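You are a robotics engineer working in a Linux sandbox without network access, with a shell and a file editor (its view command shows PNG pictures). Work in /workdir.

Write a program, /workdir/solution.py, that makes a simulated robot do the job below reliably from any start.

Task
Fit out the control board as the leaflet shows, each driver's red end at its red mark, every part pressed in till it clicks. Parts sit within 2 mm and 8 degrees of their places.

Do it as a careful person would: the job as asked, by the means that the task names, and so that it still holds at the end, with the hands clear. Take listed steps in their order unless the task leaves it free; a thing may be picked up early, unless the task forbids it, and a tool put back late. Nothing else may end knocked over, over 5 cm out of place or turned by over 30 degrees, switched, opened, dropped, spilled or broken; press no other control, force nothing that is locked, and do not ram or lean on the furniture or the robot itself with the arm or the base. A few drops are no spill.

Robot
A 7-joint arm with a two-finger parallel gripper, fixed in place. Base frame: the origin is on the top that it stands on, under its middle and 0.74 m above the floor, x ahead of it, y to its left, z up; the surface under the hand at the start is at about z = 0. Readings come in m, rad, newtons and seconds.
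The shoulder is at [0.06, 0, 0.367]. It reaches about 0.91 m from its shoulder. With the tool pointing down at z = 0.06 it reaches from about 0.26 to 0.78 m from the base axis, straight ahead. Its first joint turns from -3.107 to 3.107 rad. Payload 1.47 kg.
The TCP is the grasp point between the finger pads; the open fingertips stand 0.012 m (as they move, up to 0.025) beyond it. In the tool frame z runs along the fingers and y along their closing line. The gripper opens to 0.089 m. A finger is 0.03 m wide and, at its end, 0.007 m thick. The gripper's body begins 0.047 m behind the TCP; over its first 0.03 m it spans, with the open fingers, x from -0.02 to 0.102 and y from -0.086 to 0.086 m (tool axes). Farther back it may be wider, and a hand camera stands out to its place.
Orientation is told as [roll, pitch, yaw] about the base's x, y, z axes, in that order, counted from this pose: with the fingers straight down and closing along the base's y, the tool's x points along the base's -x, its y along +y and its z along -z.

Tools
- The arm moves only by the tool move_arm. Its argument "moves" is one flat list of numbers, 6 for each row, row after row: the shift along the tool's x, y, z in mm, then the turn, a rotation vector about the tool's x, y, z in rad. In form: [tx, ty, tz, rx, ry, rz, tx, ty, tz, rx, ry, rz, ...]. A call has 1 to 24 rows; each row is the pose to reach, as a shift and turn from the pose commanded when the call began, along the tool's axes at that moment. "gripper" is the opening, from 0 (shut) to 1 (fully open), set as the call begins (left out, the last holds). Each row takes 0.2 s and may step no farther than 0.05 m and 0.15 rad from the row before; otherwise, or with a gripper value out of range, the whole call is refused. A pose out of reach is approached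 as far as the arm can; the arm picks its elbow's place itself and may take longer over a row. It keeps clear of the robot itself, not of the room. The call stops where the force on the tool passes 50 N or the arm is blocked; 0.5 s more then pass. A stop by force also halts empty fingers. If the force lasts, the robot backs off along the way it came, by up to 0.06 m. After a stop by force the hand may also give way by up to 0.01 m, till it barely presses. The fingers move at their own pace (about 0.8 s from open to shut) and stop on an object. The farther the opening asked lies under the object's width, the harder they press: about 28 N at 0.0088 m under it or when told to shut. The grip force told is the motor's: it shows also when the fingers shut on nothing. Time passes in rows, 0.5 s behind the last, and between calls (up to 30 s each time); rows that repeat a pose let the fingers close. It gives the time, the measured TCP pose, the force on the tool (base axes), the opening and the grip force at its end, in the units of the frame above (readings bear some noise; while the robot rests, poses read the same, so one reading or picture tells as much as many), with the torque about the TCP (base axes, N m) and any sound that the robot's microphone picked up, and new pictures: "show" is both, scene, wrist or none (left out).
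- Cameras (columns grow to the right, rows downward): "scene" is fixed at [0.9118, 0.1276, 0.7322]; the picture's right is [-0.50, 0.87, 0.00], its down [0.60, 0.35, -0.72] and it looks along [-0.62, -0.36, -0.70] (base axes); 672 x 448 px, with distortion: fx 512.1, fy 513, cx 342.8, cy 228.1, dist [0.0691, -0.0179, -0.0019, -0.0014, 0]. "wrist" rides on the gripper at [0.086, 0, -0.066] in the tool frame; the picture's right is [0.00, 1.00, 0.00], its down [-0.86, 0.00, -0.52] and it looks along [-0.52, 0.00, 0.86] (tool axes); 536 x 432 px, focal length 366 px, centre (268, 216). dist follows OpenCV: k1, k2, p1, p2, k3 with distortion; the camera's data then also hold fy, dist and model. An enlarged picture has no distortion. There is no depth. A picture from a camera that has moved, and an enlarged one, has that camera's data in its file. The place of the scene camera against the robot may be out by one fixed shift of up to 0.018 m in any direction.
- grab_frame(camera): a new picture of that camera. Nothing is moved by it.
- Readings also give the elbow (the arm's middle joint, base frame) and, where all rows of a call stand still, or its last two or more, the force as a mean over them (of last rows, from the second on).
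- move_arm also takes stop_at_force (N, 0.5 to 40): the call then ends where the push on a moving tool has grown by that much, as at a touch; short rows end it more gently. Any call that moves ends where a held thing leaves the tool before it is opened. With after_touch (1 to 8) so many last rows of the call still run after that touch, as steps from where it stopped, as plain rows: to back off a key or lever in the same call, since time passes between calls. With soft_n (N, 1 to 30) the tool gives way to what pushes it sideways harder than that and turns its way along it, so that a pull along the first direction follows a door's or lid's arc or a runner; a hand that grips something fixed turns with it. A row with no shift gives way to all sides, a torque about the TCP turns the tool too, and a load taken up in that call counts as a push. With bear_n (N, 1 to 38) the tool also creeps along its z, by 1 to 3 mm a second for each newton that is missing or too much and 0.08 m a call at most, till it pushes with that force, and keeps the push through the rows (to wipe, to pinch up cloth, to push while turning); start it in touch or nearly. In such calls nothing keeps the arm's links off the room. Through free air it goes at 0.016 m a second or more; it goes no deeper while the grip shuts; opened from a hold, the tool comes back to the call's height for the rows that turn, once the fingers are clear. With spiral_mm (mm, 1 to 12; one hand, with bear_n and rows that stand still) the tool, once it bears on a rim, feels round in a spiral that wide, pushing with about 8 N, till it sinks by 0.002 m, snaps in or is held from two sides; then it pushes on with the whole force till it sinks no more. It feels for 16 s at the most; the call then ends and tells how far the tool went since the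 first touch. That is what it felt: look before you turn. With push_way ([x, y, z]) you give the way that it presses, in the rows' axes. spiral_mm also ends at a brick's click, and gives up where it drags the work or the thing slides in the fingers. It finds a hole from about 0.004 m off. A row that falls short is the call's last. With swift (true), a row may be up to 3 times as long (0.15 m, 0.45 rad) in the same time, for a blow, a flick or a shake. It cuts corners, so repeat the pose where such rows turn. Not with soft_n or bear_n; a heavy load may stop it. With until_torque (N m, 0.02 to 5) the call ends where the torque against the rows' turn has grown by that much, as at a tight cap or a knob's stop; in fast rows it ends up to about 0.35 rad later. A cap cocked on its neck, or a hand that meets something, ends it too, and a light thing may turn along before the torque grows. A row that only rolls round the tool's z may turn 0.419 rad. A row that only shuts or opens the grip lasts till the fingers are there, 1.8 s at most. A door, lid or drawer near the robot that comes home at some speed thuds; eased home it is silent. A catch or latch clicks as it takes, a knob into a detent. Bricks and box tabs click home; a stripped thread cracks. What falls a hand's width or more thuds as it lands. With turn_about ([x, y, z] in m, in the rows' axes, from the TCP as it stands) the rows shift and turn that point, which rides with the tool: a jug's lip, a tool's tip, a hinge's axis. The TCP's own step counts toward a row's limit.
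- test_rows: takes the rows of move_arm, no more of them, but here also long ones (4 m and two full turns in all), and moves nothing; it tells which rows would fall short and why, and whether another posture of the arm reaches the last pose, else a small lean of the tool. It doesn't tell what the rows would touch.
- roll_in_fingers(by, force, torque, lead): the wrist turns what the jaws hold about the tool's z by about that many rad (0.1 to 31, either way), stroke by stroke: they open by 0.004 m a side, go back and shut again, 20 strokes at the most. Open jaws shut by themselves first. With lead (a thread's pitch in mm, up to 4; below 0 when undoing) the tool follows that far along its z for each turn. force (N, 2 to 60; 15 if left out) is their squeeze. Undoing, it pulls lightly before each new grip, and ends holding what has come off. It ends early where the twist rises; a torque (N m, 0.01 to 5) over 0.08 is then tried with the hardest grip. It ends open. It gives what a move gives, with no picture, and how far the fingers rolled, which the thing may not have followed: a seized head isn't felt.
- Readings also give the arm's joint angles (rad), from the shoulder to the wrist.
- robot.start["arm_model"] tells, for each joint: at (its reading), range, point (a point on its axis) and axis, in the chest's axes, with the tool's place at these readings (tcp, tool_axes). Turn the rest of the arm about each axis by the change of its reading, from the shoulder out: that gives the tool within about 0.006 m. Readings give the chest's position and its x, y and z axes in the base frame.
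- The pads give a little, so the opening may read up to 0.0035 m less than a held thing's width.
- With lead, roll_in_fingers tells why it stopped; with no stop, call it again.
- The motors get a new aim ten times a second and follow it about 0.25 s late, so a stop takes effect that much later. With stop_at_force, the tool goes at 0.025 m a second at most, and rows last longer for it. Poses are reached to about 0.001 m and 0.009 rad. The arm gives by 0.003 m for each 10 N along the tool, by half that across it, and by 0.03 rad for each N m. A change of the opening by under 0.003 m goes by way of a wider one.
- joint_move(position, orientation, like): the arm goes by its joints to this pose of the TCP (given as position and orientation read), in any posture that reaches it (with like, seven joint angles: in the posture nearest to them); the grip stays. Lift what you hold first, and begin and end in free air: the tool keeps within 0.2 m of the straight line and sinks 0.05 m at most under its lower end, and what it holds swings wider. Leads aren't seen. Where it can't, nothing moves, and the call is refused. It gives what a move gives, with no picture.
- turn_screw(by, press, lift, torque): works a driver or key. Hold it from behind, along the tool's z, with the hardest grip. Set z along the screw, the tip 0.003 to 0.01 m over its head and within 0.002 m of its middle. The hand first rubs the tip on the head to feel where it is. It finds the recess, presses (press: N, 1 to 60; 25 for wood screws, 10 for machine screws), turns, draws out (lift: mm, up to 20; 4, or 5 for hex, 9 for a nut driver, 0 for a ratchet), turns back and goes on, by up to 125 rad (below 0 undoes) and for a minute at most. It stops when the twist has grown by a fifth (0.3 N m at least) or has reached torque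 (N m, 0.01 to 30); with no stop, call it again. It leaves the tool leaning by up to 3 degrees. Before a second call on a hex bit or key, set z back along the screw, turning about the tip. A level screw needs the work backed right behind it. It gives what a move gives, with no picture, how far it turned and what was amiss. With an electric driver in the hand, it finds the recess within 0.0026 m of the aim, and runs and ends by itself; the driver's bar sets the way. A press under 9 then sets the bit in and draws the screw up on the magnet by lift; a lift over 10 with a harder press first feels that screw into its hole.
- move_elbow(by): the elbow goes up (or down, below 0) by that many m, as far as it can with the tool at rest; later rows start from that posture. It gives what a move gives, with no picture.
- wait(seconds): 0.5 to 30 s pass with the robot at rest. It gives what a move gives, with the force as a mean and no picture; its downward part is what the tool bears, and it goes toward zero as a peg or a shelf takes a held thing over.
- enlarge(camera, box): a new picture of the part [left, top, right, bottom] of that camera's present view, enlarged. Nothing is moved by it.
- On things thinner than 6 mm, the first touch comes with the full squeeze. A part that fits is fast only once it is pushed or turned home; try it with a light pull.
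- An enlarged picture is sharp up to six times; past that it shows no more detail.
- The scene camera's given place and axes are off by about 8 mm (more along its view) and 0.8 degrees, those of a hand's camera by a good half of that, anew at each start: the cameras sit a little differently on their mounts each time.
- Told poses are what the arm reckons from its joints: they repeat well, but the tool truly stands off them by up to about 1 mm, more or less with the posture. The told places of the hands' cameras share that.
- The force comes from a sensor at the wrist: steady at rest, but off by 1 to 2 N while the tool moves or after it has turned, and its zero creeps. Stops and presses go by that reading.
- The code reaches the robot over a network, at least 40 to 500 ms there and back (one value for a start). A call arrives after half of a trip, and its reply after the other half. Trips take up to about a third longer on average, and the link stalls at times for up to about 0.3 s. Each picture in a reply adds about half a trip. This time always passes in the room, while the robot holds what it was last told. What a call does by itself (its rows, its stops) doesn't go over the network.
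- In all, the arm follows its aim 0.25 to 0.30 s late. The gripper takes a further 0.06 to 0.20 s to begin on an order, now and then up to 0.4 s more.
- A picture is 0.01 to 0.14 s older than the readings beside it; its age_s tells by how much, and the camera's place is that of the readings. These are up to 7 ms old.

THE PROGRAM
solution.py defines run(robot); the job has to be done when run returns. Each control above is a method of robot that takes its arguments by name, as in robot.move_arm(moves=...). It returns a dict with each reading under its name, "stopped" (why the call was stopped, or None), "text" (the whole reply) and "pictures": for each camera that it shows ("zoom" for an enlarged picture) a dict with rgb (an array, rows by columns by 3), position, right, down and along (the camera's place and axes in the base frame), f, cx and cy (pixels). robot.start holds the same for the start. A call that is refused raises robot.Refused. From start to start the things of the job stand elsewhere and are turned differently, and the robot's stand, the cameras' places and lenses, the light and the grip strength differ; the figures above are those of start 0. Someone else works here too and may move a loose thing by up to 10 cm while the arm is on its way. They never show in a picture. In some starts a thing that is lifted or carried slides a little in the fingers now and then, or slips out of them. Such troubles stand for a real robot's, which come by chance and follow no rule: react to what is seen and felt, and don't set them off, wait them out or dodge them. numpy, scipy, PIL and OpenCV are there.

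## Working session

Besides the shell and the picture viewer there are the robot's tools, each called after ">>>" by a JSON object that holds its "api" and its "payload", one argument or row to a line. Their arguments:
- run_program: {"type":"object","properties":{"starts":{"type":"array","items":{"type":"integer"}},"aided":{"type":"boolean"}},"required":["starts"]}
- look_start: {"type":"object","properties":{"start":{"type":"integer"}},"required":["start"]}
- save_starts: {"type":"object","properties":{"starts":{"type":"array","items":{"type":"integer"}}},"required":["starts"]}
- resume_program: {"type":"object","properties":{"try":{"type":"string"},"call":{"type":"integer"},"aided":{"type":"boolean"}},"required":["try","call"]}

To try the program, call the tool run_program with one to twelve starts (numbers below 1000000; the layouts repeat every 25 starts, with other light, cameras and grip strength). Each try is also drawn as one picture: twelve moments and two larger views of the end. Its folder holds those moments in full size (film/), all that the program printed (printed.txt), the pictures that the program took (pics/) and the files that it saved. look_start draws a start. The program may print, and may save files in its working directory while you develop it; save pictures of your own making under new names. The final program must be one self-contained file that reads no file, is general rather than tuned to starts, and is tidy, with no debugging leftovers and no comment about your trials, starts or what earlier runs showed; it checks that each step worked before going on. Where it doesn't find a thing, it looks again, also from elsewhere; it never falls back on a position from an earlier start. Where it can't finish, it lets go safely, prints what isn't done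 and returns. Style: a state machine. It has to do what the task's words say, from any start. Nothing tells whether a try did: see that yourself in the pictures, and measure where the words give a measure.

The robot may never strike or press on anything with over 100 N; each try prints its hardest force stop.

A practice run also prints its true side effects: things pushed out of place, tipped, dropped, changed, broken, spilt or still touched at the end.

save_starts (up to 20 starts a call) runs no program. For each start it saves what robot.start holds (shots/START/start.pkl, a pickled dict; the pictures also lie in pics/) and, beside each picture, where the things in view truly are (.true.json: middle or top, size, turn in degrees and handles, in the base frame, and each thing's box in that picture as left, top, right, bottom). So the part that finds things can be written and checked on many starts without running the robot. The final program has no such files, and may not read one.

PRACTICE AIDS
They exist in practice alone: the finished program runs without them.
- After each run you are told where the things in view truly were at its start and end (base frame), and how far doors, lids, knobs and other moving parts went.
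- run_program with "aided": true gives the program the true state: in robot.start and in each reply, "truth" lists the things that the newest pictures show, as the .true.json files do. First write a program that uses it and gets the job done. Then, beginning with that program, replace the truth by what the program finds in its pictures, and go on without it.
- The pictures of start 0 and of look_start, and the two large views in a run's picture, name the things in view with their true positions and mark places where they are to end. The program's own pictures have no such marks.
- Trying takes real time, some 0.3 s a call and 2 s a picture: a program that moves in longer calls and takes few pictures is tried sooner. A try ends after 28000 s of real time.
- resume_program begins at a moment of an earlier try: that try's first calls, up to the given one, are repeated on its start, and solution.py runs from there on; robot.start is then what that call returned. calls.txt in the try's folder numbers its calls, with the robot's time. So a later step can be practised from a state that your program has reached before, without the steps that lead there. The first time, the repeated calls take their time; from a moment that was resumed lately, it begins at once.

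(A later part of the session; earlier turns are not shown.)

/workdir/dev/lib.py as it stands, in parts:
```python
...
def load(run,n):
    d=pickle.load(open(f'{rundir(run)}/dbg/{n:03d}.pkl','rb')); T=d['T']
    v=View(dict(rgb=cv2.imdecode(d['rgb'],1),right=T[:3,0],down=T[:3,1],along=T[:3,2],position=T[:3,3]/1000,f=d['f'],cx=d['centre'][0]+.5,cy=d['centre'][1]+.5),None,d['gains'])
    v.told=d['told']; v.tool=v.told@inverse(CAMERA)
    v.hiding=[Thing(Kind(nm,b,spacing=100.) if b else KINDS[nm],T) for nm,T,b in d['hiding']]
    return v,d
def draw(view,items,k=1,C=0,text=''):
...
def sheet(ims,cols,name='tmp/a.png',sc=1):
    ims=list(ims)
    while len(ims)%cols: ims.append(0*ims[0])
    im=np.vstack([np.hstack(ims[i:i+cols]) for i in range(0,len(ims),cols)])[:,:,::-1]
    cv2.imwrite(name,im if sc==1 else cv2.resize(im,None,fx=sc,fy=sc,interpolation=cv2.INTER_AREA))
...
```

```bash
cd /workdir && cat src/50_world.py src/60_sight.py
```

```text
# ----------------------------------------------------------------------------
# What is known of the bench, and moving through it.
# ----------------------------------------------------------------------------

TALL, LOW = 280.0, 55.0   # nothing on the bench is higher than the first, no loose thing higher than the second


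class Thing:
    def __init__(self, kind, T):
        self.kind, self.T = kind, T

    @property
    def middle(self):
        return apply(self.T, self.kind.shape.middle)


class World:
    def __init__(self, arm):
        self.arm, self.stand = arm, Thing(STAND, np.eye(4))
        self.board = self.leaflet = None
        self.racks, self.loose, self.strays = [], [], []
        self.seated = {}       # socket: part
        self.held = None       # a part, with its pose in the tool's frame
        self.unknown = TALL    # below this height there may be things that have not been seen

    def things(self, *without):
        every = [self.stand, self.board, self.leaflet, *self.racks, *self.loose, *self.strays, *self.seated.values()]
        return [t for t in every if t is not None and t not in without]

    def obstacles(self, *without):
        solids = [t.kind.solid.at(t.T) for t in self.things(*without)]
        solids.append(Solid.of([box("none", 4000, 4000, (-100, self.unknown))], 0.3))
        if self.board:
            solids.append(FENCE.solid.at(self.board.T))
        return Solid.joined(solids)

    def hand(self):
        """The hand as it is now, with what it holds."""
        solids = [hand(round(self.arm.opening)).solid]
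        return Solid.joined(solids + ([self.held.kind.solid.at(self.held.T)] if self.held else []))

    def arm_clearance(self, joints, obstacles):
        middles, radii = self.arm.kinematics.balls(joints)
        return (obstacles.distances(middles).min(2) - radii).min(1)

    def postures(self, poses, obstacles):
        """Joint angles for the poses and how awkward they are; infinitely so where the arm has no room."""
        joints, awkward = self.arm.kinematics.inverse(poses)
        return joints, np.where(self.arm_clearance(joints, obstacles) > 5, awkward, np.inf)

    def passable(self, start, end, moving, obstacles):
        """Whether there is room on the way from one posture to another; less will do near the ends."""
        count = int(np.abs(end - start) @ (700, 700, 500, 500, 250, 250, 110) / 12) + 3
        joints = np.linspace(start, end, min(count, 160))
        poses = self.arm.kinematics.forward(joints)[0]
        room = np.minimum(moving.clearance(poses, obstacles, 15.0), self.arm_clearance(joints, obstacles))
        way = np.r_[0, np.linalg.norm(np.diff(poses[:, :3, 3], axis=0), axis=1).cumsum()]
        return (room > np.minimum(12, np.minimum(room[0] + 0.1 * way, room[-1] + 0.1 * (way[-1] - way))) - 1).all()

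    def aloft(self, joints):
        """This posture, and postures ever higher above it and nearer to the middle of the arm's reach."""
        kinematics, found = self.arm.kinematics, [joints]
        T = kinematics.forward(joints[None])[0][0]
        radial = (T[:3, 3] - kinematics.points[0]) * [1, 1, 0]
        inward = unit(radial) * np.clip(np.linalg.norm(radial), 330, 500) - radial
        upright = rotvec(aligning(T[:3, 2], -EZ))
        for rise, share in ((40, 0), (90, 0.3), (180, 0.6), (max(380 - T[2, 3], 190), 1)):
            goal = nudged(T, np.r_[rise * EZ + share * inward, share * upright])
            (higher,), (awkward,) = kinematics.inverse(goal[None], near=found[-1])
            if np.isfinite(awkward):
                found.append(higher)
        return found

    def route(self, end):
        """The lowest free way to a posture, as a list of postures; None if there is none."""
        start, moving, obstacles = self.arm.joints, self.hand(), self.obstacles()
        if self.passable(start, end, moving, obstacles):
            return [end]
        ladders = []
        for rungs in (self.aloft(start), self.aloft(end)):
            ladders.append(rungs[:1])
            for rung in rungs[1:]:
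                if self.passable(ladders[-1][-1], rung, moving, obstacles):
                    ladders[-1].append(rung)
        up, down = ladders
        for i, k in sorted(itertools.product(range(len(up)), range(len(down))), key=sum)[1:]:
            if self.passable(up[i], down[k], moving, obstacles):
                way, short = [start] + up[1:i + 1] + down[k::-1], []
                while len(way) > 1:
                    skip = next((n for n in range(len(way) - 1, 1, -1)
                                 if self.passable(way[0], way[n], moving, obstacles)), 1)
                    short.append(way[skip])
                    way = way[skip:]
                return short
        return None

    def travel(self, goal, joints):
        """Take the tool to a pose, in the given posture. Tells whether a way was found."""
        way = self.route(joints)
        return way is not None and all(self.swing(q, goal if q is way[-1] else None) for q in way)

    def swing(self, joints, goal=None, splits=2):
        arm = self.arm
        if arm.swing(arm.kinematics.forward(joints[None])[0][0] if goal is None else goal, joints):
            return True
        return splits > 0 and self.swing((arm.joints + joints) / 2, None, splits - 1) and self.swing(joints, goal, splits - 1)

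# ----------------------------------------------------------------------------
# Looking: finding the board, the leaflet, the racks and the parts.
# ----------------------------------------------------------------------------

FAMILIES = [[MATERIALS.index(m) for m in family]
            for family in (("blue",), ("gold", "yellow", "orange"), ("red",), ("green",), ("purple",))]
LOOKALIKES = {MATERIALS.index("teal"): MATERIALS.index("blue")}
SURE, LIKELY = 0.72, 0.55   # qualities of a match
CLOSE_VIEWS = [(170, 0, 0.0), (170, -15, 0.3), (170, 20, 0.5), (230, 0, 0.6), (230, -20, 0.8), (230, 31, 1.0),
               (230, 50, 1.2), (320, -20, 1.6), (320, 0, 1.6), (320, 45, 1.8)]   # distance, pitch in degrees, cost


def viewpoint(target, distance, pitch, azimuth):
    """The pose of the tool in which its camera looks straight at a point."""
    R = turn(EZ * azimuth) @ turn(EY * pitch * DEG) @ FINGERS_DOWN
    return pose(R, target - R @ apply(CAMERA, (0, 0, distance)))


def over(thing, point, margin=0.0):
    """Whether a point lies above or in a thing that stands level."""
    local, shape = apply(inverse(thing.T), point)[..., :2], thing.kind.shape
    return ((local > shape.low[:2] - margin) & (local < shape.high[:2] + margin)).all(-1)


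def paint(mask, view, thing, boxes):
    for corners in apply(thing.T, thing.kind.shape.corners[boxes]):
        if ((corners - view.eye) @ view.T[:3, 2]).min() > 20:
            cv2.fillConvexPoly(mask, cv2.convexHull(view.project(corners).round().astype(np.int32)), 1)


class Sight:
    def __init__(self, world):
        self.world, self.arm = world, world.arm
        self.lens = View(self.arm.robot.start["pictures"]["wrist"])
        self.correction, self.gains = np.eye(4), None   # of the camera's place and of its colours

    # Pictures

    def view_of(self, picture, *without):
        gains = TABLE_COLOUR * 255 / np.median(picture["rgb"], axis=(0, 1)) if self.gains is None else self.gains
        view = View(picture, self.correction, gains)
        view.hiding = self.world.things(*without) + [Thing(hand(round(self.arm.opening - 0.5)), view.tool)]
        return view

    def snap(self):
        """A whole picture. Only the hand, the stand and the leaflet count as hiding things."""
        world = self.world
        small = [t for t in world.things() if t not in (world.stand, world.leaflet)]
        return self.view_of(self.arm.robot.grab_frame(camera="wrist")["pictures"]["wrist"], *small)

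    def zoom(self, point, size, *without):
        """An enlarged picture of what lies round a point, size mm across."""
        lens = self.lens
        lens.T = self.arm.tool @ CAMERA @ self.correction
        whole = np.array([lens.width, lens.height])
        extent = whole * np.clip(size * lens.scale_at(point) / lens.height, 1 / 6, 1)
        corner = np.clip(lens.project(point) - extent / 2, 0, whole - extent)
        reply = self.arm.robot.enlarge(camera="wrist", box=[round(x) for x in (*corner, *(corner + extent))])
        return self.view_of(reply["pictures"]["zoom"], *without)

    # Where to look from

    def rate_viewpoints(self, poses):
        """Postures for the poses, and what it costs to go there."""
        obstacles = self.world.obstacles()
        joints, cost = self.world.postures(poses, obstacles)
        cost += 0.08 * np.abs(joints - self.arm.joints).sum(1)
        return joints, np.where(self.world.hand().clearance(poses, obstacles, 15.0) > 12, cost, np.inf)

    def look_at(self, point, views=CLOSE_VIEWS, azimuth=None, shun=(), without=()):
        """Point the camera at a point, from the wanted side or at least not from a shunned one."""
        options = list(itertools.product(views, np.arange(16) * math.pi / 8))
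        poses = np.array([viewpoint(point, distance, pitch, a) for (distance, pitch, _), a in options])
        joints, cost = self.rate_viewpoints(poses)
        targets, hiders = point + 9 * np.array([EX, -EX, EY, -EY, -0.5 * EZ]), self.world.things(*without)
        for k in np.flatnonzero(np.isfinite(cost)):
            eye, ((_, _, extra), a) = apply(poses[k], CAMERA[:3, 3]), options[k]
            cost[k] += extra + 4 * np.mean(first_hit(hiders, eye, targets - eye) < 0.97)
            cost[k] += 0 if azimuth is None else 2 * abs(wrap(a - azimuth))
            cost[k] += sum(3 * max(1 - np.linalg.norm(unit(eye - point) - unit(other - point)) / 0.7, 0) for other in shun)
        return any(np.isfinite(cost[k]) and self.world.travel(poses[k], joints[k]) for k in np.argsort(cost)[:8])

    # The fixed things

    def find_board(self):
        start = self.arm.robot.start["pictures"]["scene"]
        scene = View(start, gains=TABLE_COLOUR.mean() * 255 / np.median(start["rgb"]))
        scene.hiding = [self.world.stand]
        yaws, axis = np.arange(0, 180, 5) * DEG, self.arm.kinematics.points[0] * [1, 1, 0]
        guesses = [T[:3, 3] for _, T in find_footprints(BOARD, [scene], axis, 700, yaws, 4.0)[:2]]
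        ahead = heading(self.arm.tool[:3, 3] - axis)
        guesses += [axis + turn(EZ * (ahead + a)) @ (380 * EX) for a in (0, 0.7, -0.7)]
        for guess in guesses:
            if not self.look_at(guess, [(450, 31, 0), (450, 15, 0.3)]):
                continue
            view = self.snap()
            score, T = find_footprints(BOARD, [view], guess, 360, yaws)[0]
            if score > 0.3:
                self.balance(view, T)
                view = self.zoom(T[:3, 3], 190)
                patch, prior = Patch(view, T[:3, 3], 125, 1.0), stiffness(4, (0.02, 0.02, 0.06))
                fits = [fit_edges(BOARD.shape, T @ pose(turn(EZ * a)), [view], prior, (5, 3, 2, 1)) for a in (0, math.pi)]
                T, _, support = max(fits, key=lambda fit: patch.compare(BOARD.shape, fit[0], BOARD.colours)[0])
                if support > 0.4:
                    self.world.board = Thing(BOARD, flat_pose(*view.on_level(view.project(T[:3, 3]), 0)[:2], heading(T[:3, 0])))
                    return True
        return False

    def balance(self, view, board):
        """Set the colours by the bare table round the board."""
        points = np.array([(x, y, 0) for x in range(-200, 201, 8) for y in range(-160, 161, 8)
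                           if abs(x) > 115 or abs(y) > 70], float)
        points = apply(board, points)
        colours = view.sample(view.project(points[view.sees(points)])[None], 1.5)[0] / view.gains
        brightness = colours.sum(1)
        tint = np.median(colours / brightness[:, None], axis=0)
        self.gains = TABLE_COLOUR / (tint * np.percentile(brightness, 70))

    def find_leaflet(self):
        world, views = self.world, []
        board = world.board.T
        yaws = heading(board[:3, 0]) + np.arange(-40, 41, 2) * DEG
        for x in (0, -140, 140, -280, 280):
            if not self.look_at(apply(board, (x, 150, 0)), [(520, 20, 0), (520, 0, 0.2), (460, 31, 0.4)],
                                azimuth=heading(-board[:3, 1])):
                continue
            views.append(self.snap())
            score, T = find_footprints(LEAFLET, views, apply(board, (0, 180, 0)), 480, yaws, 4.0)[0]
            prior = stiffness((10, 10, 0.5), (0.003, 0.003, 0.05))
            T, weight, _ = fit_edges(LEAFLET.shape, T @ LEAFLET_LEAN, views, prior, (14, 8, 5, 3))
            if score > 0.45 and np.linalg.inv(weight)[:2, :2].trace() < 9:
                world.leaflet, world.unknown = Thing(LEAFLET, T), LOW
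                return True
        return False

    def calibrate(self):
        """Look at the board from all round, and work out where it is and how the camera sits."""
        board, sightings = self.world.board, []
        for k, (distance, pitch) in enumerate([(250, 20), (220, 0), (220, -15), (220, 0), (220, 38), (220, -10)]):
            azimuth = heading(-board.T[:3, 1]) + (0, 1.5, 0, -1.5, 3.14, 2.4)[k]
            if not self.look_at(board.middle, [(distance, pitch, 0), (distance + 60, 15, 1)], azimuth, without=[board]):
                continue
            view = self.zoom(board.middle, 170, board)
            T, weight, support = fit_edges(BOARD.shape, board.T, [view], stiffness(5, 0.03), (6, 4, 2.5, 1.5, 0.8, 0.5), limit=900)
            if support > 0.45:
                spread = np.linalg.inv(weight) + np.linalg.inv(stiffness(0.3, 0.001))
                sightings.append((view.told, inverse(view.T) @ T, np.linalg.cholesky(np.linalg.inv(spread)).T))

        def misfit(x):
            correction, T = nudged(np.eye(4), x[:6]), nudged(board.T, x[6:])
            return np.concatenate([root @ difference(told @ correction @ seen, T) for told, seen, root in sightings]
                                  + [x[:3] / 4, x[3:6] / 0.012, [T[2, 3] / 0.5], T[2, :2] / 0.002])

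        if len(sightings) < 3:
            return False
        x = least_squares(misfit, np.zeros(12), x_scale=[1, 1, 1, 0.01, 0.01, 0.01] * 2, loss="soft_l1", f_scale=3).x
        self.correction, board.T = nudged(np.eye(4), x[:6]), nudged(board.T, x[6:])
        return True

    # The loose things

    def survey(self, distance, finished, first=None):
        """Look over the work area, always where most is still unseen, till all is seen or it is finished."""
        world = self.world
        (x0, y0), (x1, y1) = WORK_AREA
        cells, targets = (apply(world.board.T, [(x, y, 8) for x in np.arange(x0 + rim, x1 - rim + 1, step)
                                                for y in np.arange(y0 + rim, y1 - rim + 1, step)])
                          for rim, step in ((0, 25), (75, 100)))
        cells = cells[Solid.joined([t.kind.solid.at(t.T) for t in (world.stand, world.leaflet)]).distances(cells).min(1) > 0]
        poses = np.array([viewpoint(target, distance, pitch, a) for target in targets for pitch in (-10, 20, 45)
                          for a in (np.arange(6) + distance / 100) * math.pi / 3])
        joints, cost = self.rate_viewpoints(poses)
        poses, joints, cost = (x[np.isfinite(cost)] for x in (poses, joints, cost))
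        covers = np.array([self.coverage(T, cells) for T in poses])
        worth = np.ones(len(cells)) if first is None else 1 + 30 / (1 + (np.linalg.norm(cells - first, axis=1) / 100) ** 4)
        while not finished():
            gain = covers @ worth
            best = np.argmax(gain / (2 + cost + 0.1 * np.abs(joints - self.arm.joints).sum(1)))
            if gain[best] < 3:
                return
            if world.travel(poses[best], joints[best]):
                self.scan()
                worth[covers[best]] = 0
            covers[best] = False

    def coverage(self, tool, cells):
        """The cells that a picture from this pose shows well."""
        lens, world = self.lens, self.world
        lens.T, lens.hiding = tool @ CAMERA, [world.stand, world.leaflet, Thing(hand(round(self.arm.opening)), tool)]
        offsets = cells - lens.eye
        ranges = np.linalg.norm(offsets, axis=1)
        return lens.sees(cells, 25) & (ranges < 520) & (-offsets[:, 2] > 0.55 * ranges)

    def scan(self, focus=None):
        """Bring what is known of the things in view up to date. Those near the focus are looked at anew.
        Gives the parts that were recognised."""
        world, view = self.world, self.snap()
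        self.update_racks(view)
        hsv = to_hsv(view.image(0.8))
        colours = [np.max([likeness(hsv, m) for m in family], axis=0) > 0.5 for family in FAMILIES]
        for part in list(world.loose):
            if view.sees(part.middle + 14 * np.array([EX, -EX, EY, -EY]), 3).all():
                near = focus is not None and np.linalg.norm(part.middle - focus) < (70 if part.range > 260 else 12)
                if near or not self.still_there(view, colours, part):
                    world.loose.remove(part)
        world.strays = [s for s in world.strays if not view.sees(s.middle[None], 25)[0]]
        found, tried = [], np.zeros(hsv.shape[:2], bool)
        while blob := self.next_blob(view, hsv, colours, tried):
            pixels, whole = blob
            tried[pixels[:, 1], pixels[:, 0]] = True
            (x, y), size, angle = cv2.minAreaRect(view.on_level(pixels, 12)[:, :2].astype(np.float32))
            local = apply(inverse(world.board.T), (x, y, 0))[:2]
            ours = max(size) < 70 and (local > WORK_AREA[0] - 40).all() and (local < WORK_AREA[1] + 40).all()
            shares = {m: likeness(hsv[pixels[:, 1], pixels[:, 0]], m).mean() for family in FAMILIES for m in family}
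            kinds = [k for k in PART_KINDS if shares[k.colours[0]] > 0.25 or (len(k.colours) > 1 and shares[k.colours[1]] > 0.5)]
            part = self.identify(view, pixels.mean(0), kinds) if ours and whole else None
            if part:
                world.loose = [p for p in world.loose if np.linalg.norm(p.middle - part.middle) > 9] + [part]
                found.append(part)
            elif whole or not ours:
                stray = Kind("stray", [box("none", *np.add(size, 2), (0, min(max(size) + 5, 32)))], spacing=100.0)
                stray.kinds = kinds if ours else []
                world.strays.append(Thing(stray, flat_pose(x, y, angle * DEG)))
        world.strays = [s for s in world.strays if all(np.linalg.norm(s.middle - p.middle) > 16 for p in world.loose)]
        return [p for p in found if p in world.loose]

    def still_there(self, view, colours, part):
        own, mask = part.kind.colours[0], np.zeros((view.height, view.width), np.uint8)
        paint(mask, view, part, part.kind.shape.material == own)
        pixels = np.argwhere(mask)[:, ::-1]
        if not len(pixels):
            return True
        others = first_hit(self.world.things(part), view.eye, view.on_level(pixels, part.middle[2]) - view.eye) > 0.97
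        shown = np.any(colours, axis=0)[mask > 0]
        return others.mean() < 0.4 or shown[others].mean() > 0.35

    def next_blob(self, view, hsv, colours, tried):
        """The largest patch of a part's colour that no known thing accounts for: its pixels, and
        whether the picture shows all of it."""
        world, best, most = self.world, None, 22.0
        known, board = np.zeros((2, view.height, view.width), np.uint8)
        for part in world.loose + list(world.seated.values()):
            paint(known, view, part, np.s_[:])
        paint(board, view, world.board, [0])
        for family, mask in zip(FAMILIES, colours):
            explained = known.copy()
            paint(explained, view, world.board, np.isin([LOOKALIKES.get(m, m) for m in BOARD.shape.material], family))
            explained = cv2.dilate(explained, np.ones((9, 9), np.uint8)) > 0
            explained |= (board > 0) & (likeness(hsv, MATERIALS.index("pcb")) > 0.3)
            mask = cv2.morphologyEx((mask & ~explained & ~tried).astype(np.uint8), cv2.MORPH_CLOSE, np.ones((3, 3), np.uint8))
            count, labels, stats, centres = cv2.connectedComponentsWithStats(mask)
            points = view.on_level(centres, 12)
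            for k in np.flatnonzero(stats[1:, 4] > 14) + 1:
                area = stats[k, 4] / view.scale_at(points[k]) ** 2
                if area > most and np.linalg.norm(points[k] - view.eye) < 700 and view.sees(points[k][None])[0]:
                    pixels = np.argwhere((labels == k) & ~tried)[:, ::-1]
                    if len(pixels) > 14:
                        best, most = (pixels, view.shows(pixels, 3).all()), area
        return best

    def identify(self, wide, pixel, kinds):
        """The part that shows at a pixel of a whole picture, if it is of one of the kinds."""
        world = self.world
        raised = any(over(t, wide.on_level(pixel, 20), 3) for t in world.racks + [world.board])
        middles = {k: wide.on_level(pixel, 30 if k is STICK else 20 if raised else 9) for k in kinds}
        if not kinds:
            return None
        view = self.zoom(wide.on_level(pixel, 15), 56, *world.strays)
        matches = [recognise(k, view, middles[k], [turn(EZ * yaw) @ T[:3, :3] for T, _ in k.rests
                                                   for yaw in np.arange(24) * 15 * DEG]) for k in kinds]
        best = max(matches, key=lambda m: m.merit)
        if best.quality < SURE:
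            anyhow = Rotation.random(900, random_state=0).as_matrix()
            best = max(best, recognise(best.kind, view, middles[best.kind], anyhow), key=lambda m: m.merit)
        best = self.settle(best, view)
        if best.quality < LIKELY:
            return None
        part = Thing(best.kind, best.T)
        part.match, part.eye, part.range = best, view.eye, np.linalg.norm(part.middle - view.eye)
        return part

    def settle(self, match, view):
        """Set a match down on what bears it, if it lies as a part at rest does."""
        kind, middle = match.kind, apply(match.T, match.kind.shape.middle)
        rest = max((T for T, _ in kind.rests), key=lambda T: T[2, :3] @ match.T[2, :3])
        R = match.T[:3, :3] @ aligning(rest[2, :3], match.T[2, :3])
        T = pose(R, middle - R @ kind.shape.middle)
        levels = [0.0]
        if any(over(rack, middle, 4) for rack in self.world.racks):
            levels += [RACK_TOP] + [RACK_TOP - kind.foot] * bool(rest[2, 2] > 0.99)
        drop, ray = min((kind.lowest(T) - level for level in levels), key=abs), middle - view.eye
        match.resting = False
        if rest[2, :3] @ match.T[2, :3] < math.cos(9 * DEG) or abs(drop) > 2.5 + 0.025 * np.linalg.norm(ray):
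            return match
        prior = stiffness((1.5, 1.5, 0.25), (0.004, 0.004, 0.1))
        level = Match(kind, shifted(T, -drop * ray / ray[2]), view, prior, (0.8, 0.5, 0.35))
        level.resting = True
        return level if level.quality > match.quality - 0.05 and level.support > match.support - 0.12 else match

    def update_racks(self, view):
        world, grey = self.world, MATERIALS.index("grey")
        top = np.array([(x, y, RACK_TOP) for x in range(-72, 73, 8) for y in (-13, 13)], float)
        for rack in list(world.racks):
            points = apply(rack.T, top)
            points = points[view.sees(points, 3)]
            if len(points) > 12 and likeness(to_hsv(view.sample(view.project(points)[None], 1.5)), grey).mean() < 0.3:
                world.racks.remove(rack)
        centre = view.on_level(view.centre, RACK_TOP)
        reach = 3 * round(np.linalg.norm(centre - view.eye) * 0.36)
        for score, T in find_footprints(RACK, [view], centre, reach, np.arange(0, 180, 4) * DEG):
            same = [rack for rack in world.racks if over(rack, apply(T, top), 2).mean() > 0.2]
            if score < 0.36 or any(rack.score > score + 0.1 or rack.eye is view.T for rack in same):
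                continue
            T, _, support = fit_edges(RACK.shape, T, [view], stiffness((5, 5, 0.3), (0.002, 0.002, 0.05)), (7, 4, 2.5, 1.5))
            if support > 0.3:
                rack = Thing(RACK, T)
                rack.score, rack.eye = score, view.T
                world.racks = [r for r in world.racks if r not in same] + [rack]
```

```bash
cd /workdir && cat dev/lib.py dev/hooks.py dev/mo.py dev/exp2.py build.sh; ls runs/009_start0 runs/009_start0/dbg; cat runs/009_start0/log.txt | head -120
```

```text
import glob,pickle,time,sys,os,json
for _f in sorted(glob.glob('/workdir/src/*.py')): exec(compile(open(_f).read(),_f,'exec'))
np.set_printoptions(precision=2,suppress=True,linewidth=170)
KINDS={k.name:k for k in PART_KINDS+(BOARD,RACK,LEAFLET,STAND)}
def rundir(r): return glob.glob('/workdir/runs/%03d*'%int(r))[0]
def load(run,n):
    d=pickle.load(open(f'{rundir(run)}/dbg/{n:03d}.pkl','rb')); T=d['T']
    v=View(dict(rgb=cv2.imdecode(d['rgb'],1),right=T[:3,0],down=T[:3,1],along=T[:3,2],position=T[:3,3]/1000,f=d['f'],cx=d['centre'][0]+.5,cy=d['centre'][1]+.5),None,d['gains'])
    v.told=d['told']; v.tool=v.told@inverse(CAMERA)
    v.hiding=[Thing(Kind(nm,b,spacing=100.) if b else KINDS[nm],T) for nm,T,b in d['hiding']]
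    return v,d
def draw(view,items,k=1,C=0,text=''):
    im=np.ascontiguousarray((255*np.clip(view.rgb*(view.gains/255),0,1)**.75).astype('u1'))
    if k!=1: im=cv2.resize(im,None,fx=k,fy=k,interpolation=cv2.INTER_CUBIC)
    for shape,T in items:
        e=Edges(shape,T,view,5000)
        for p in (view.project(apply(T,e.points))+.5)*k-.5: cv2.circle(im,tuple(int(round(v*16)) for v in p),10,(255,0,255),-1,cv2.LINE_AA,4)
    out=np.zeros((432*k,536*k,3),'u1'); im=im[:432*k,:536*k]; out[:im.shape[0],:im.shape[1]]=im
    if C: out=out[(216-C//2)*k:(216+C//2)*k,(268-C//2)*k:(268+C//2)*k].copy()
    cv2.putText(out,text,(3,14),0,0.5,(255,255,0),1); return out
def sheet(ims,cols,name='tmp/a.png',sc=1):
    ims=list(ims)
    while len(ims)%cols: ims.append(0*ims[0])
    im=np.vstack([np.hstack(ims[i:i+cols]) for i in range(0,len(ims),cols)])[:,:,::-1]
    cv2.imwrite(name,im if sc==1 else cv2.resize(im,None,fx=sc,fy=sc,interpolation=cv2.INTER_AREA))
def fitdims(build,P0,views,Ts,reaches=(1,.7,.5,.35,.25,.25),sig=1.0,zsig=1.5,spacing=0.7,priors=None):
    """fit named dims of a boxes() builder to views, each with own pose"""
    keys=list(P0); p0=np.array([P0[k] for k in keys],float); p=p0.copy(); Ts=list(Ts); T0=list(Ts); n=len(p)
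    mk=lambda p:build(type('o',(),dict(zip(keys,p))))
    for reach in reaches:
        sh=Shape(mk(p),spacing); H=np.eye(n)/sig**2; g=(p-p0)/sig**2; keep=[]
        dlo=[];dhi=[];db=[]
        for i in range(n):
            q=p.copy(); q[i]+=1e-3; B=mk(q); dlo.append((np.array([b[1] for b in B])-sh.lo)/1e-3); dhi.append((np.array([b[2] for b in B])-sh.hi)/1e-3); db.append((np.array([b[3] for b in B])-sh.bevel)/1e-3)
        dlo,dhi,db=map(np.array,(dlo,dhi,db))
        for k,v in enumerate(views):
            pr=stiffness((2,2,zsig),0.05,v.T[:3,:3]) if priors is None else priors[k]
            Ts[k]=T=fit_edges(sh,Ts[k],[v],pr,(reach,),T0[k],2000)[0]
            e=Edges(sh,T,v,2000)
            if len(e.index)<6: continue
            e.search(T,reach); r,J=e.linearised(T); b=sh.edge_box[e.index]; s=sh.share[e.index]
            dP=dlo[:,b]*(1-s)+dhi[:,b]*s+e.rounding*db[:,b,None]
            Jd=np.einsum('pnk,nk->np',dP,J[:,:3]@T[:3,:3]); w=0.1*e.weight/(max(e.reach/4,.5)**2+r**2)
            A=(J.T*w)@J+pr; Bm=(J.T*w)@Jd; gp=(J.T*w)@r+pr@difference(T,T0[k])
            H+=(Jd.T*w)@Jd-Bm.T@np.linalg.solve(A,Bm); g+=(Jd.T*w)@r-Bm.T@np.linalg.solve(A,gp)
        p=p-np.linalg.solve(H,g)
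    print({k:(round(float(a),2),round(float(s),2)) for k,a,s in zip(keys,p,np.sqrt(np.diag(np.linalg.inv(H))))})
    return Shape(mk(p),spacing),Ts

# ---- development hooks (not part of the final program) ----
import time, pickle, os
np.set_printoptions(precision=2, suppress=True, linewidth=170)
_LOG = open("log.txt", "w"); _T0 = time.time(); _N = [0]
def log(*a): print("%5.0f" % (time.time() - _T0), *a, file=_LOG, flush=True)
def pstr(T): return "(%.1f %.1f %.1f) yaw %.1f tilt %.1f" % (*T[:3, 3], heading(T[:3, 0]) / DEG, math.acos(np.clip(abs(T[2, 2]), 0, 1)) / DEG if T[2,2]<0 and False else math.acos(np.clip(T[2, 2], -1, 1)) / DEG)
def overlay(view, items, name, text=""):
    im = np.ascontiguousarray((255 * np.clip(view.rgb * (view.gains / 255), 0, 1) ** .75).astype("u1"))
    for shape, T in items:
        e = Edges(shape, T, view, 3000)
        for p in view.project(apply(T, e.points)): cv2.circle(im, tuple(int(round(v * 16)) for v in p), 10, (255, 0, 255), -1, cv2.LINE_AA, 4)
    _N[0] += 1; os.makedirs("dbg", exist_ok=True)
    cv2.putText(im, f"{_N[0]} {name} {text}", (3, 14), 0, 0.5, (255, 255, 0), 1)
    cv2.imwrite(f"dbg/{_N[0]:03d}_{name}.jpg", im[:, :, ::-1]); return _N[0]
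def dump(n, view, **more):
    hid = [(t.kind.name, t.T, t.kind.shape.boxes if t.kind.name in ("hand", "stray") else None) for t in view.hiding]
    pickle.dump(dict(rgb=cv2.imencode(".png", view.rgb)[1], T=view.T, told=view.told, f=view.f, centre=view.centre, gains=view.gains, hiding=hid, **more), open(f"dbg/{n:03d}.pkl", "wb"))
def hook(cls, name):
    def deco(fn):
        old = getattr(cls, name)
        setattr(cls, name, lambda self, *a, **k: fn(old, self, *a, **k))
    return deco
_LAST = {}
@hook(Sight, "view_of")
def _(old, self, *a, **k):
    _LAST["view"] = v = old(self, *a, **k); return v
@hook(Sight, "snap")
def _(old, self):
    _LAST["wide"] = v = old(self); return v
@hook(Sight, "settle")
def _(old, self, m, view):
    r = old(self, m, view); _LAST["match"] = (m, r); return r
@hook(Sight, "identify")
def _(old, self, wide, pixel, kinds):
    t = time.time(); part = old(self, wide, pixel, kinds)
    if kinds:
        m0, m = _LAST["match"]; v = _LAST["view"]
        n = overlay(v, [(m.kind.shape, m.T)], "id", "%s q%.2f s%.2f %s" % (m.kind.name, m.quality, m.support, "rest" if m.resting else "FREE"))
        dump(n, v, kinds=[k.name for k in kinds], middle=wide.on_level(pixel, 10), kind=m.kind.name, pose=m.T)
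        log(f"  #{n} id", m.kind.name if part else "STRAY " + m.kind.name, "mid", apply(m.T, m.kind.shape.middle).round(1), "yaw %.0f tilt %.0f" % (heading(m.T[:3, 0]) / DEG, math.acos(np.clip(m.T[2, 2], -1, 1)) / DEG),
            "q %.2f s %.2f (free %.2f %.2f low %.1f)" % (m.quality, m.support, m0.quality, m0.support, m0.kind.lowest(m0.T)), "rest" if m.resting else "FREE", "d %.0f" % np.linalg.norm(m.T[:3, 3] - v.eye), "%.1fs" % (time.time() - t))
    return part
@hook(Sight, "scan")
def _(old, self, *a, **k):
    r = old(self, *a, **k); w = self.world; v = _LAST["wide"]
    n = overlay(v, [(t.kind.shape, t.T) for t in w.things()], "scan"); dump(n, v, things=[(t.kind.name, t.T) for t in w.things()])
    log(f"#{n} scan: loose", len(w.loose), "racks", len(w.racks), "strays", len(w.strays)); return r
@hook(Sight, "find_board")
def _(old, self):
    r = old(self); w = self.world
    if r: overlay(_LAST["view"], [(BOARD.shape, w.board.T)], "board")
    log("board", r and pstr(w.board.T), "gains", self.gains); return r
@hook(Sight, "find_leaflet")
def _(old, self):
    r = old(self); w = self.world
    n = overlay(_LAST["view"], [(LEAFLET.shape, w.leaflet.T)] if r else [], "leaflet"); dump(n, _LAST["view"], board=w.board.T)
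    log("leaflet", r and (pstr(w.leaflet.T), apply(w.leaflet.T @ inverse(LEAFLET_LEAN), (0, 96.5, 0)))); return r
@hook(Sight, "calibrate")
def _(old, self):
    r = old(self); log("calib", r, pstr(self.world.board.T), difference(self.correction, np.eye(4)) * [1, 1, 1, 1000, 1000, 1000]); return r
_fit = fit_edges
def fit_edges(shape, T, views, *a, **k):
    r = _fit(shape, T, views, *a, **k)
    if shape is BOARD.shape: log("   boardfit", r[0][:3, 3], "yaw %.2f" % (heading(r[0][:3, 0]) / DEG), "tilt", 1000 * r[0][2, :2], "s %.2f" % r[2])
    if shape is LEAFLET.shape: log("   leaffit", r[0][:3, 3], "s %.2f" % r[2], np.linalg.inv(r[1])[:2, :2].trace())
    return r
_ff = find_footprints
def find_footprints(kind, *a, **k):
    r = _ff(kind, *a, **k); log("   footprints", kind.name, [round(float(s), 2) for s, _ in r[:6]]); return r
@hook(Arm, "swing")
def _(old, self, goal, joints):
    r = old(self, goal, joints)
    if not r or np.abs(self.joints - joints).max() > 0.25 or np.linalg.norm(self.force) > 4: log("   swing", r, joints, "got", self.joints, "F", self.force)
    return r
import sys,glob,cv2,numpy as np,os
# usage: [CROP=] [SC=] mo.py run cols (numbers | pattern)...  -> tmp/a.png
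run=glob.glob('runs/'+sys.argv[1]+'*')[0]; cols=int(sys.argv[2]); fs=[]
for a in sys.argv[3:]:
    if a.isdigit(): fs+=sorted(glob.glob(f'{run}/dbg/{int(a):03d}_*.jpg'))
    elif '-' in a and a.replace('-','').isdigit():
        for k in range(int(a.split('-')[0]),int(a.split('-')[1])+1): fs+=sorted(glob.glob(f'{run}/dbg/{k:03d}_*.jpg'))
    else: fs+=sorted(glob.glob(f'{run}/dbg/*{a}*.jpg'))
C=int(os.environ.get('CROP',0)); SC=float(os.environ.get('SC',1)); ims=[]
for f in fs:
    a=cv2.imread(f)[:432,:536]; im=np.zeros((432,536,3),np.uint8); im[:a.shape[0],:a.shape[1]]=a
    if C: t=im[:20,:C].copy(); im=im[216-C//2:216+C//2,268-C//2:268+C//2].copy(); im[:20]=t
    if SC!=1: im=cv2.resize(im,None,fx=SC,fy=SC,interpolation=cv2.INTER_AREA)
    ims.append(im)
while len(ims)%cols: ims.append(np.zeros_like(ims[0]))
cv2.imwrite('tmp/a.png',np.vstack([np.hstack(ims[i:i+cols]) for i in range(0,len(ims),cols)]))

def run(robot):
    arm = Arm(robot); world = World(arm); sight = Sight(world)
    arm.slide(shifted(arm.aim, EZ * max(340 - arm.aim[2, 3], 1)))
    assert sight.find_board()
    assert sight.find_leaflet()
    assert sight.calibrate()
    sight.survey(380, lambda: False)
    out = dict(board=world.board.T, leaflet=world.leaflet.T, things=[(t.kind.name, t.T, t.middle) for t in world.things()])
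    pickle.dump(out, open("world.pkl", "wb"))
    log("base in board frame", apply(inverse(world.board.T), (60, 0, 0)))
    print(len(world.loose), len(world.racks), len(world.strays), "%.0fs" % (time.time() - _T0))
#!/bin/bash
# usage: build.sh [extra dev file appended]
cat src/*.py $1 > solution.py; python3 -m py_compile solution.py && wc -l solution.py
runs/009_start0:
calls.txt
dbg
film
film.png
log.txt
pics
printed.txt
solution.py
world.pkl

runs/009_start0/dbg:
001_board.jpg
002.pkl
002_leaflet.jpg
003.pkl
003_id.jpg
004.pkl
004_id.jpg
005.pkl
005_id.jpg
006.pkl
006_id.jpg
007.pkl
007_id.jpg
008.pkl
008_id.jpg
009.pkl
009_id.jpg
010.pkl
010_id.jpg
011.pkl
011_id.jpg
012.pkl
012_id.jpg
013.pkl
013_id.jpg
014.pkl
014_scan.jpg
015.pkl
015_id.jpg
016.pkl
016_id.jpg
017.pkl
017_id.jpg
018.pkl
018_id.jpg
019.pkl
019_scan.jpg
020.pkl
020_id.jpg
021.pkl
021_scan.jpg
022.pkl
022_id.jpg
023.pkl
023_id.jpg
024.pkl
024_scan.jpg
025.pkl
025_scan.jpg
026.pkl
026_scan.jpg
027.pkl
027_id.jpg
028.pkl
028_scan.jpg
029.pkl
029_id.jpg
030.pkl
030_scan.jpg
031.pkl
031_scan.jpg
    1    footprints board [0.45, 0.28, 0.25, 0.18, 0.17, 0.17]
    3    footprints board [0.62, 0.21, 0.21, 0.18, 0.17, 0.16]
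    4    boardfit [ 332.41 -268.75    1.89] yaw -0.00 tilt [-0.04  1.51] s 0.45
    4    boardfit [ 332.73 -268.87    3.69] yaw 179.98 tilt [-6.54  7.79] s 0.86
    4 board (332.6 -268.8 0.0) yaw 180.0 tilt 0.0 gains [0.98 0.98 0.95]
    6    swing True [-0.97 -0.04  0.    1.92 -0.24  0.98  0.71] got [-0.63 -0.04 -0.34  1.91 -0.24  0.99  0.71] F [ 0.  -0.3 -0.4]
    7    footprints leaflet [0.75, 0.62, 0.6, 0.59, 0.59, 0.57]
    7    leaffit [ 240.24 -461.65    0.05] s 0.54 0.8939083949815796
    7 leaflet ('(240.2 -461.7 0.1) yaw -179.1 tilt 26.9', array([ 241.83, -558.14,   -0.05]))
    9    boardfit [ 330.19 -268.55    4.42] yaw 179.92 tilt [-4.32 -3.69] s 0.84
   12    boardfit [ 330.44 -269.07    4.48] yaw 179.80 tilt [ 6.54 -2.27] s 0.83
   14    boardfit [ 330.59 -269.5     0.7 ] yaw -179.96 tilt [1.06 4.16] s 0.53
   17    boardfit [ 328.56 -270.34    4.3 ] yaw 179.76 tilt [-0.97 11.33] s 0.83
   22    boardfit [ 329.48 -272.51    4.17] yaw -179.95 tilt [8.6  2.86] s 0.87
   24    boardfit [ 330.45 -268.51    4.08] yaw 179.70 tilt [11.94  3.36] s 0.78
   24 calib True (329.8 -269.7 -0.1) yaw 179.9 tilt 0.2 [-0.88 -0.98  4.11  3.62  6.07  1.71]
   27    footprints rack [0.64, 0.54, 0.51, 0.12, 0.12, 0.12]
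   29   #3 id stick mid [ 481.  -342.5   27. ] yaw 0 tilt 0 q 0.67 s 0.86 (free 0.66 0.81 low 4.5) rest d 378 2.3s
   32   #4 id extruder driver mid [ 642.  -296.    11.6] yaw 54 tilt 0 q 0.86 s 0.82 (free 0.86 0.83 low -0.1) rest d 381 2.3s
   34   #5 id extruder driver mid [ 474.8 -245.1   11.7] yaw -141 tilt 0 q 0.86 s 0.83 (free 0.86 0.83 low 0.5) rest d 379 2.3s
   36   #6 id axis driver mid [605.  -75.   20.5] yaw -150 tilt 0 q 0.73 s 0.92 (free 0.73 0.93 low 8.1) rest d 408 1.6s
   37   #7 id axis driver mid [ 419.8 -396.8   11.7] yaw -165 tilt 0 q 0.78 s 0.89 (free 0.79 0.90 low -0.4) rest d 418 1.3s
   41   #8 id axis driver mid [ 432.9 -237.2    7.3] yaw -179 tilt 99 q 0.56 s 0.84 (free 0.57 0.84 low -0.3) rest d 390 3.7s
   45   #9 id red fuse mid [ 275.2 -309.8   22.3] yaw -167 tilt 114 q 0.66 s 0.47 (free 0.66 0.47 low 9.6) FREE d 455 3.8s
   48   #10 id red fuse mid [ 303.8 -309.9   22.8] yaw -167 tilt 112 q 0.67 s 0.47 (free 0.67 0.47 low 10.4) FREE d 438 3.6s
   52   #11 id red fuse mid [ 358.3 -310.7   21.2] yaw -100 tilt 92 q 0.62 s 0.58 (free 0.62 0.58 low 11.1) FREE d 411 3.4s
   55   #12 id red fuse mid [ 387.9 -311.    19.4] yaw -104 tilt 92 q 0.64 s 0.56 (free 0.64 0.56 low 9.3) FREE d 399 3.2s
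   58   #13 id red fuse mid [ 335.2 -311.2   17.5] yaw 18 tilt 68 q 0.59 s 0.49 (free 0.59 0.49 low 7.4) FREE d 424 3.1s
   58 #14 scan: loose 11 racks 2 strays 0
   61    footprints rack [0.14, 0.12, 0.12, 0.12, 0.12, 0.12]
   62   #15 id wide plug mid [ -13.2 -175.4    9.8] yaw -4 tilt 0 q 0.90 s 0.90 (free 0.91 0.91 low 0.6) rest d 441 1.2s
   64   #16 id yellow fuse mid [ 194.1 -423.4    2.3] yaw -123 tilt 87 q 0.90 s 0.88 (free 0.87 0.83 low 3.6) rest d 418 1.7s
   65   #17 id narrow plug mid [ 148.4 -411.5    9.7] yaw -42 tilt 0 q 0.85 s 0.91 (free 0.85 0.92 low -0.3) rest d 396 1.6s
   67   #18 id narrow plug mid [ -44.3 -357.     9.7] yaw 16 tilt 0 q 0.86 s 0.86 (free 0.86 0.86 low -1.3) rest d 378 1.4s
   67 #19 scan: loose 15 racks 2 strays 0
   69    footprints rack [0.53, 0.4, 0.37, 0.15, 0.12, 0.12]
   72   #20 id STRAY axis driver mid [ 759.  -258.9    9.8] yaw 69 tilt 65 q 0.45 s 0.12 (free 0.45 0.12 low -5.1) FREE d 396 3.5s
   73 #21 scan: loose 15 racks 2 strays 1
   75    footprints rack [0.15, 0.14, 0.14, 0.12, 0.11, 0.11]
   77   #22 id relay mid [154.3 -68.1  13.7] yaw -105 tilt 1 q 0.87 s 0.81 (free 0.87 0.81 low 2.2) FREE d 485 1.4s
   80   #23 id STRAY extruder driver mid [ 388.6 -262.2   22.8] yaw 166 tilt 155 q 0.00 s 0.18 (free 0.00 0.18 low 9.2) FREE d 303 3.6s
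   81 #24 scan: loose 16 racks 2 strays 2
   83    footprints rack [0.65, 0.53, 0.5, 0.12, 0.12, 0.12]
   83 #25 scan: loose 16 racks 2 strays 1
   86    footprints rack [0.23, 0.22, 0.2, 0.15, 0.14, 0.13]
   86 #26 scan: loose 16 racks 2 strays 3
   89    footprints rack [0.15, 0.14, 0.14, 0.11, 0.11, 0.11]
   92   #27 id red fuse mid [ 292.8 -415.6    2.3] yaw 15 tilt 87 q 0.86 s 0.82 (free 0.83 0.77 low 1.8) rest d 455 2.2s
   92 #28 scan: loose 17 racks 2 strays 3
   94    footprints rack [0.56, 0.12, 0.12, 0.12, 0.12, 0.12]
   99   #29 id STRAY axis driver mid [ 771.3 -251.9    8.7] yaw 24 tilt 82 q 0.43 s 0.10 (free 0.43 0.10 low -3.9) FREE d 483 4.1s
   99 #30 scan: loose 17 racks 2 strays 7
  103    footprints rack [0.25, 0.17, 0.15, 0.14, 0.11, 0.11]
  104 #31 scan: loose 17 racks 2 strays 6
  104 base in board frame [ 270.2  -269.22    0.24]
```

View /workdir/start0/pics/000_scene.png

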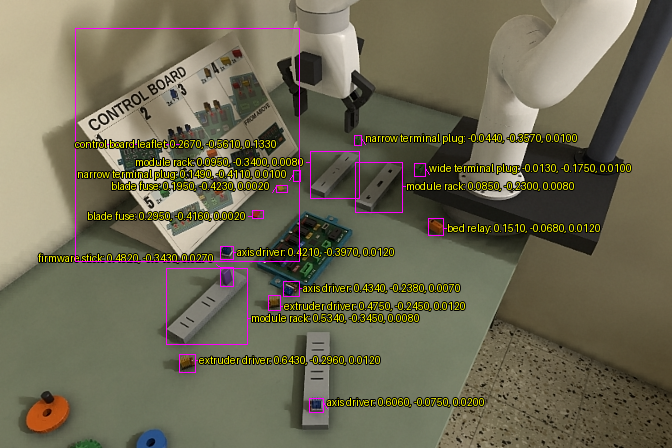

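```bash
cd /workdir && python3 dev/mo.py 009 3 2 14 24 26 30 31; head -c 2500 tmp/all.txt
```

```text
== start 0 [0.2765, -0.2506, 0.2893] [0.0, 0.0, 0.0] scene [0.9118 0.1276 0.7322] 365.5
   axis driver              0.421  -0.397  0.012 r=0.58 yaw  -165 tilt   0 [0.015, 0.02, 0.023]
   axis driver              0.434  -0.238  0.007 r=0.49 yaw  -180 tilt  99 [0.015, 0.02, 0.023]
   axis driver              0.606  -0.075  0.020 r=0.61 yaw  -150 tilt   0 [0.015, 0.02, 0.023]
   bed relay                0.151  -0.068  0.012 r=0.17 yaw  -105 tilt   0 [0.029, 0.013, 0.023]
   blade fuse               0.195  -0.423  0.002 r=0.47 yaw    57 tilt  87 [0.019, 0.005, 0.019]
   blade fuse               0.295  -0.416  0.002 r=0.51 yaw    15 tilt  87 [0.019, 0.005, 0.019]
   control board leaflet    0.267  -0.561  0.133 r=0.62 yaw  -179 tilt   0 [0.42, 0.193, 0.265]
   extruder driver          0.475  -0.245  0.012 r=0.53 yaw  -141 tilt   0 [0.015, 0.02, 0.023]
   extruder driver          0.643  -0.296  0.012 r=0.71 yaw    54 tilt   0 [0.015, 0.02, 0.023]
   firmware stick           0.482  -0.343  0.027 r=0.59 yaw   178 tilt   0 [0.018, 0.009, 0.044]
   module rack              0.085  -0.230  0.008 r=0.25 yaw   180 tilt   0 [0.16, 0.038, 0.015]
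   module rack              0.095  -0.340  0.008 r=0.35 yaw   180 tilt   0 [0.16, 0.038, 0.015]
   module rack              0.534  -0.345  0.008 r=0.64 yaw   178 tilt   0 [0.16, 0.038, 0.015]
   narrow terminal plug    -0.044  -0.357  0.010 r=0.36 yaw    16 tilt   0 [0.013, 0.015, 0.02]
   narrow terminal plug     0.149  -0.411  0.010 r=0.44 yaw   -42 tilt   0 [0.013, 0.015, 0.02]
   wide terminal plug      -0.013  -0.175  0.010 r=0.18 yaw    -4 tilt   0 [0.023, 0.015, 0.02]
== start 1 [0.3329, 0.2976, 0.2936] [0.0, 0.0, 0.0] scene [ 0.1442 -0.2864  1.0019] 365.5
   axis driver              0.224   0.296  0.020 r=0.37 yaw   -46 tilt   0 [0.015, 0.02, 0.023]
   axis driver              0.347   0.219  0.012 r=0.41 yaw   -26 tilt   0 [0.015, 0.02, 0.023]
   bed relay                0.449   0.042  0.012 r=0.45 yaw   -94 tilt   0 [0.029, 0.013, 0.023]
   blade fuse               0.572   0.058  0.002 r=0.57 yaw    65 tilt  87 [0.019, 0.005, 0.019]
   blade fuse               0.648  -0.122  0.002 r=0.66 yaw  -155 tilt  87 [0.019, 0.005, 0.019]
   control board leaflet    0.477   0.329  0.133 r=0.58 yaw   -43 tilt   0 [0.42, 0.193, 0.265]
   extruder driver          0.161   0.275  0.012 r=0.32 yaw   -88 tilt   0 [0.015, 0.02, 0.023]
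   extruder driver          0.287   0.325  0.012 r=0.43 yaw  -148 tilt   0 [0.015, 0.02, 0.023]
   firmware
```

View /workdir/tmp/a.png

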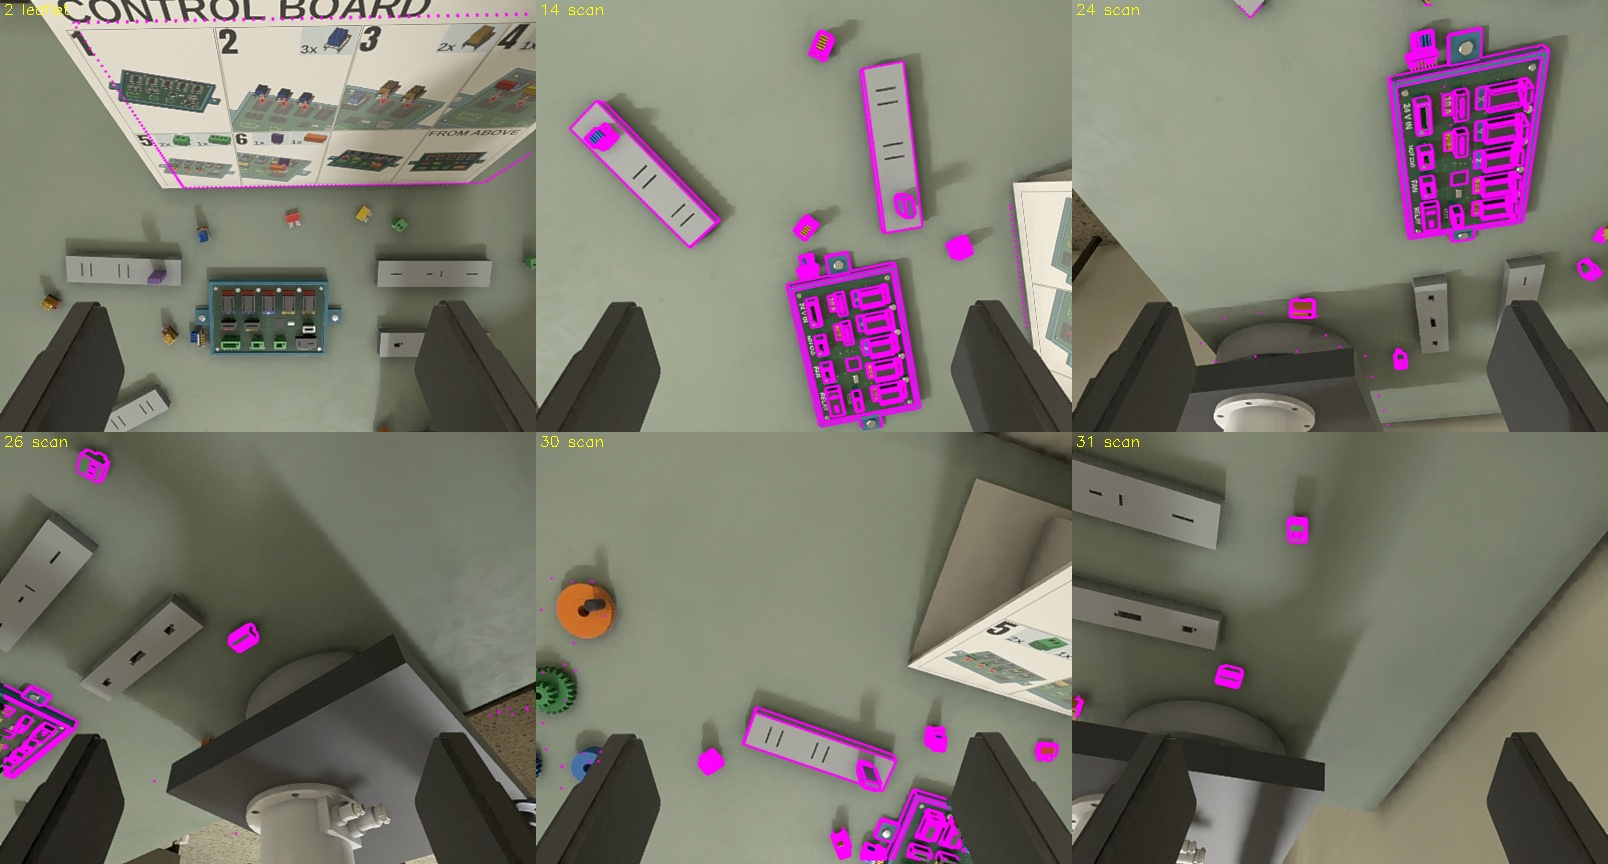

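```bash
cd /workdir && cat > tmp/t.py <<'E'
exec(open('dev/lib.py').read())
ims=[]
for n in (24,26,31):
    v,d=load(9,n); im=draw(v,[],2)
    im=(255*(im/255.)**0.7).astype('u1')
    for x in range(0,1072,100): cv2.putText(im,str(x//2),(x,12),0,.4,(255,255,0),1); cv2.line(im,(x,0),(x,864),(255,255,0),1)
    for y in range(0,864,100): cv2.putText(im,str(y//2),(0,y+12),0,.4,(255,255,0),1); cv2.line(im,(0,y),(1072,y),(255,255,0),1)
    ims.append(im[350:]); print(v.eye)
sheet(ims,1)
E
python3 tmp/t.py
```

```text
[ 528.47 -194.92  289.66]
[-180.84 -328.94  290.35]
[ -36.88 -479.16  290.06]
```

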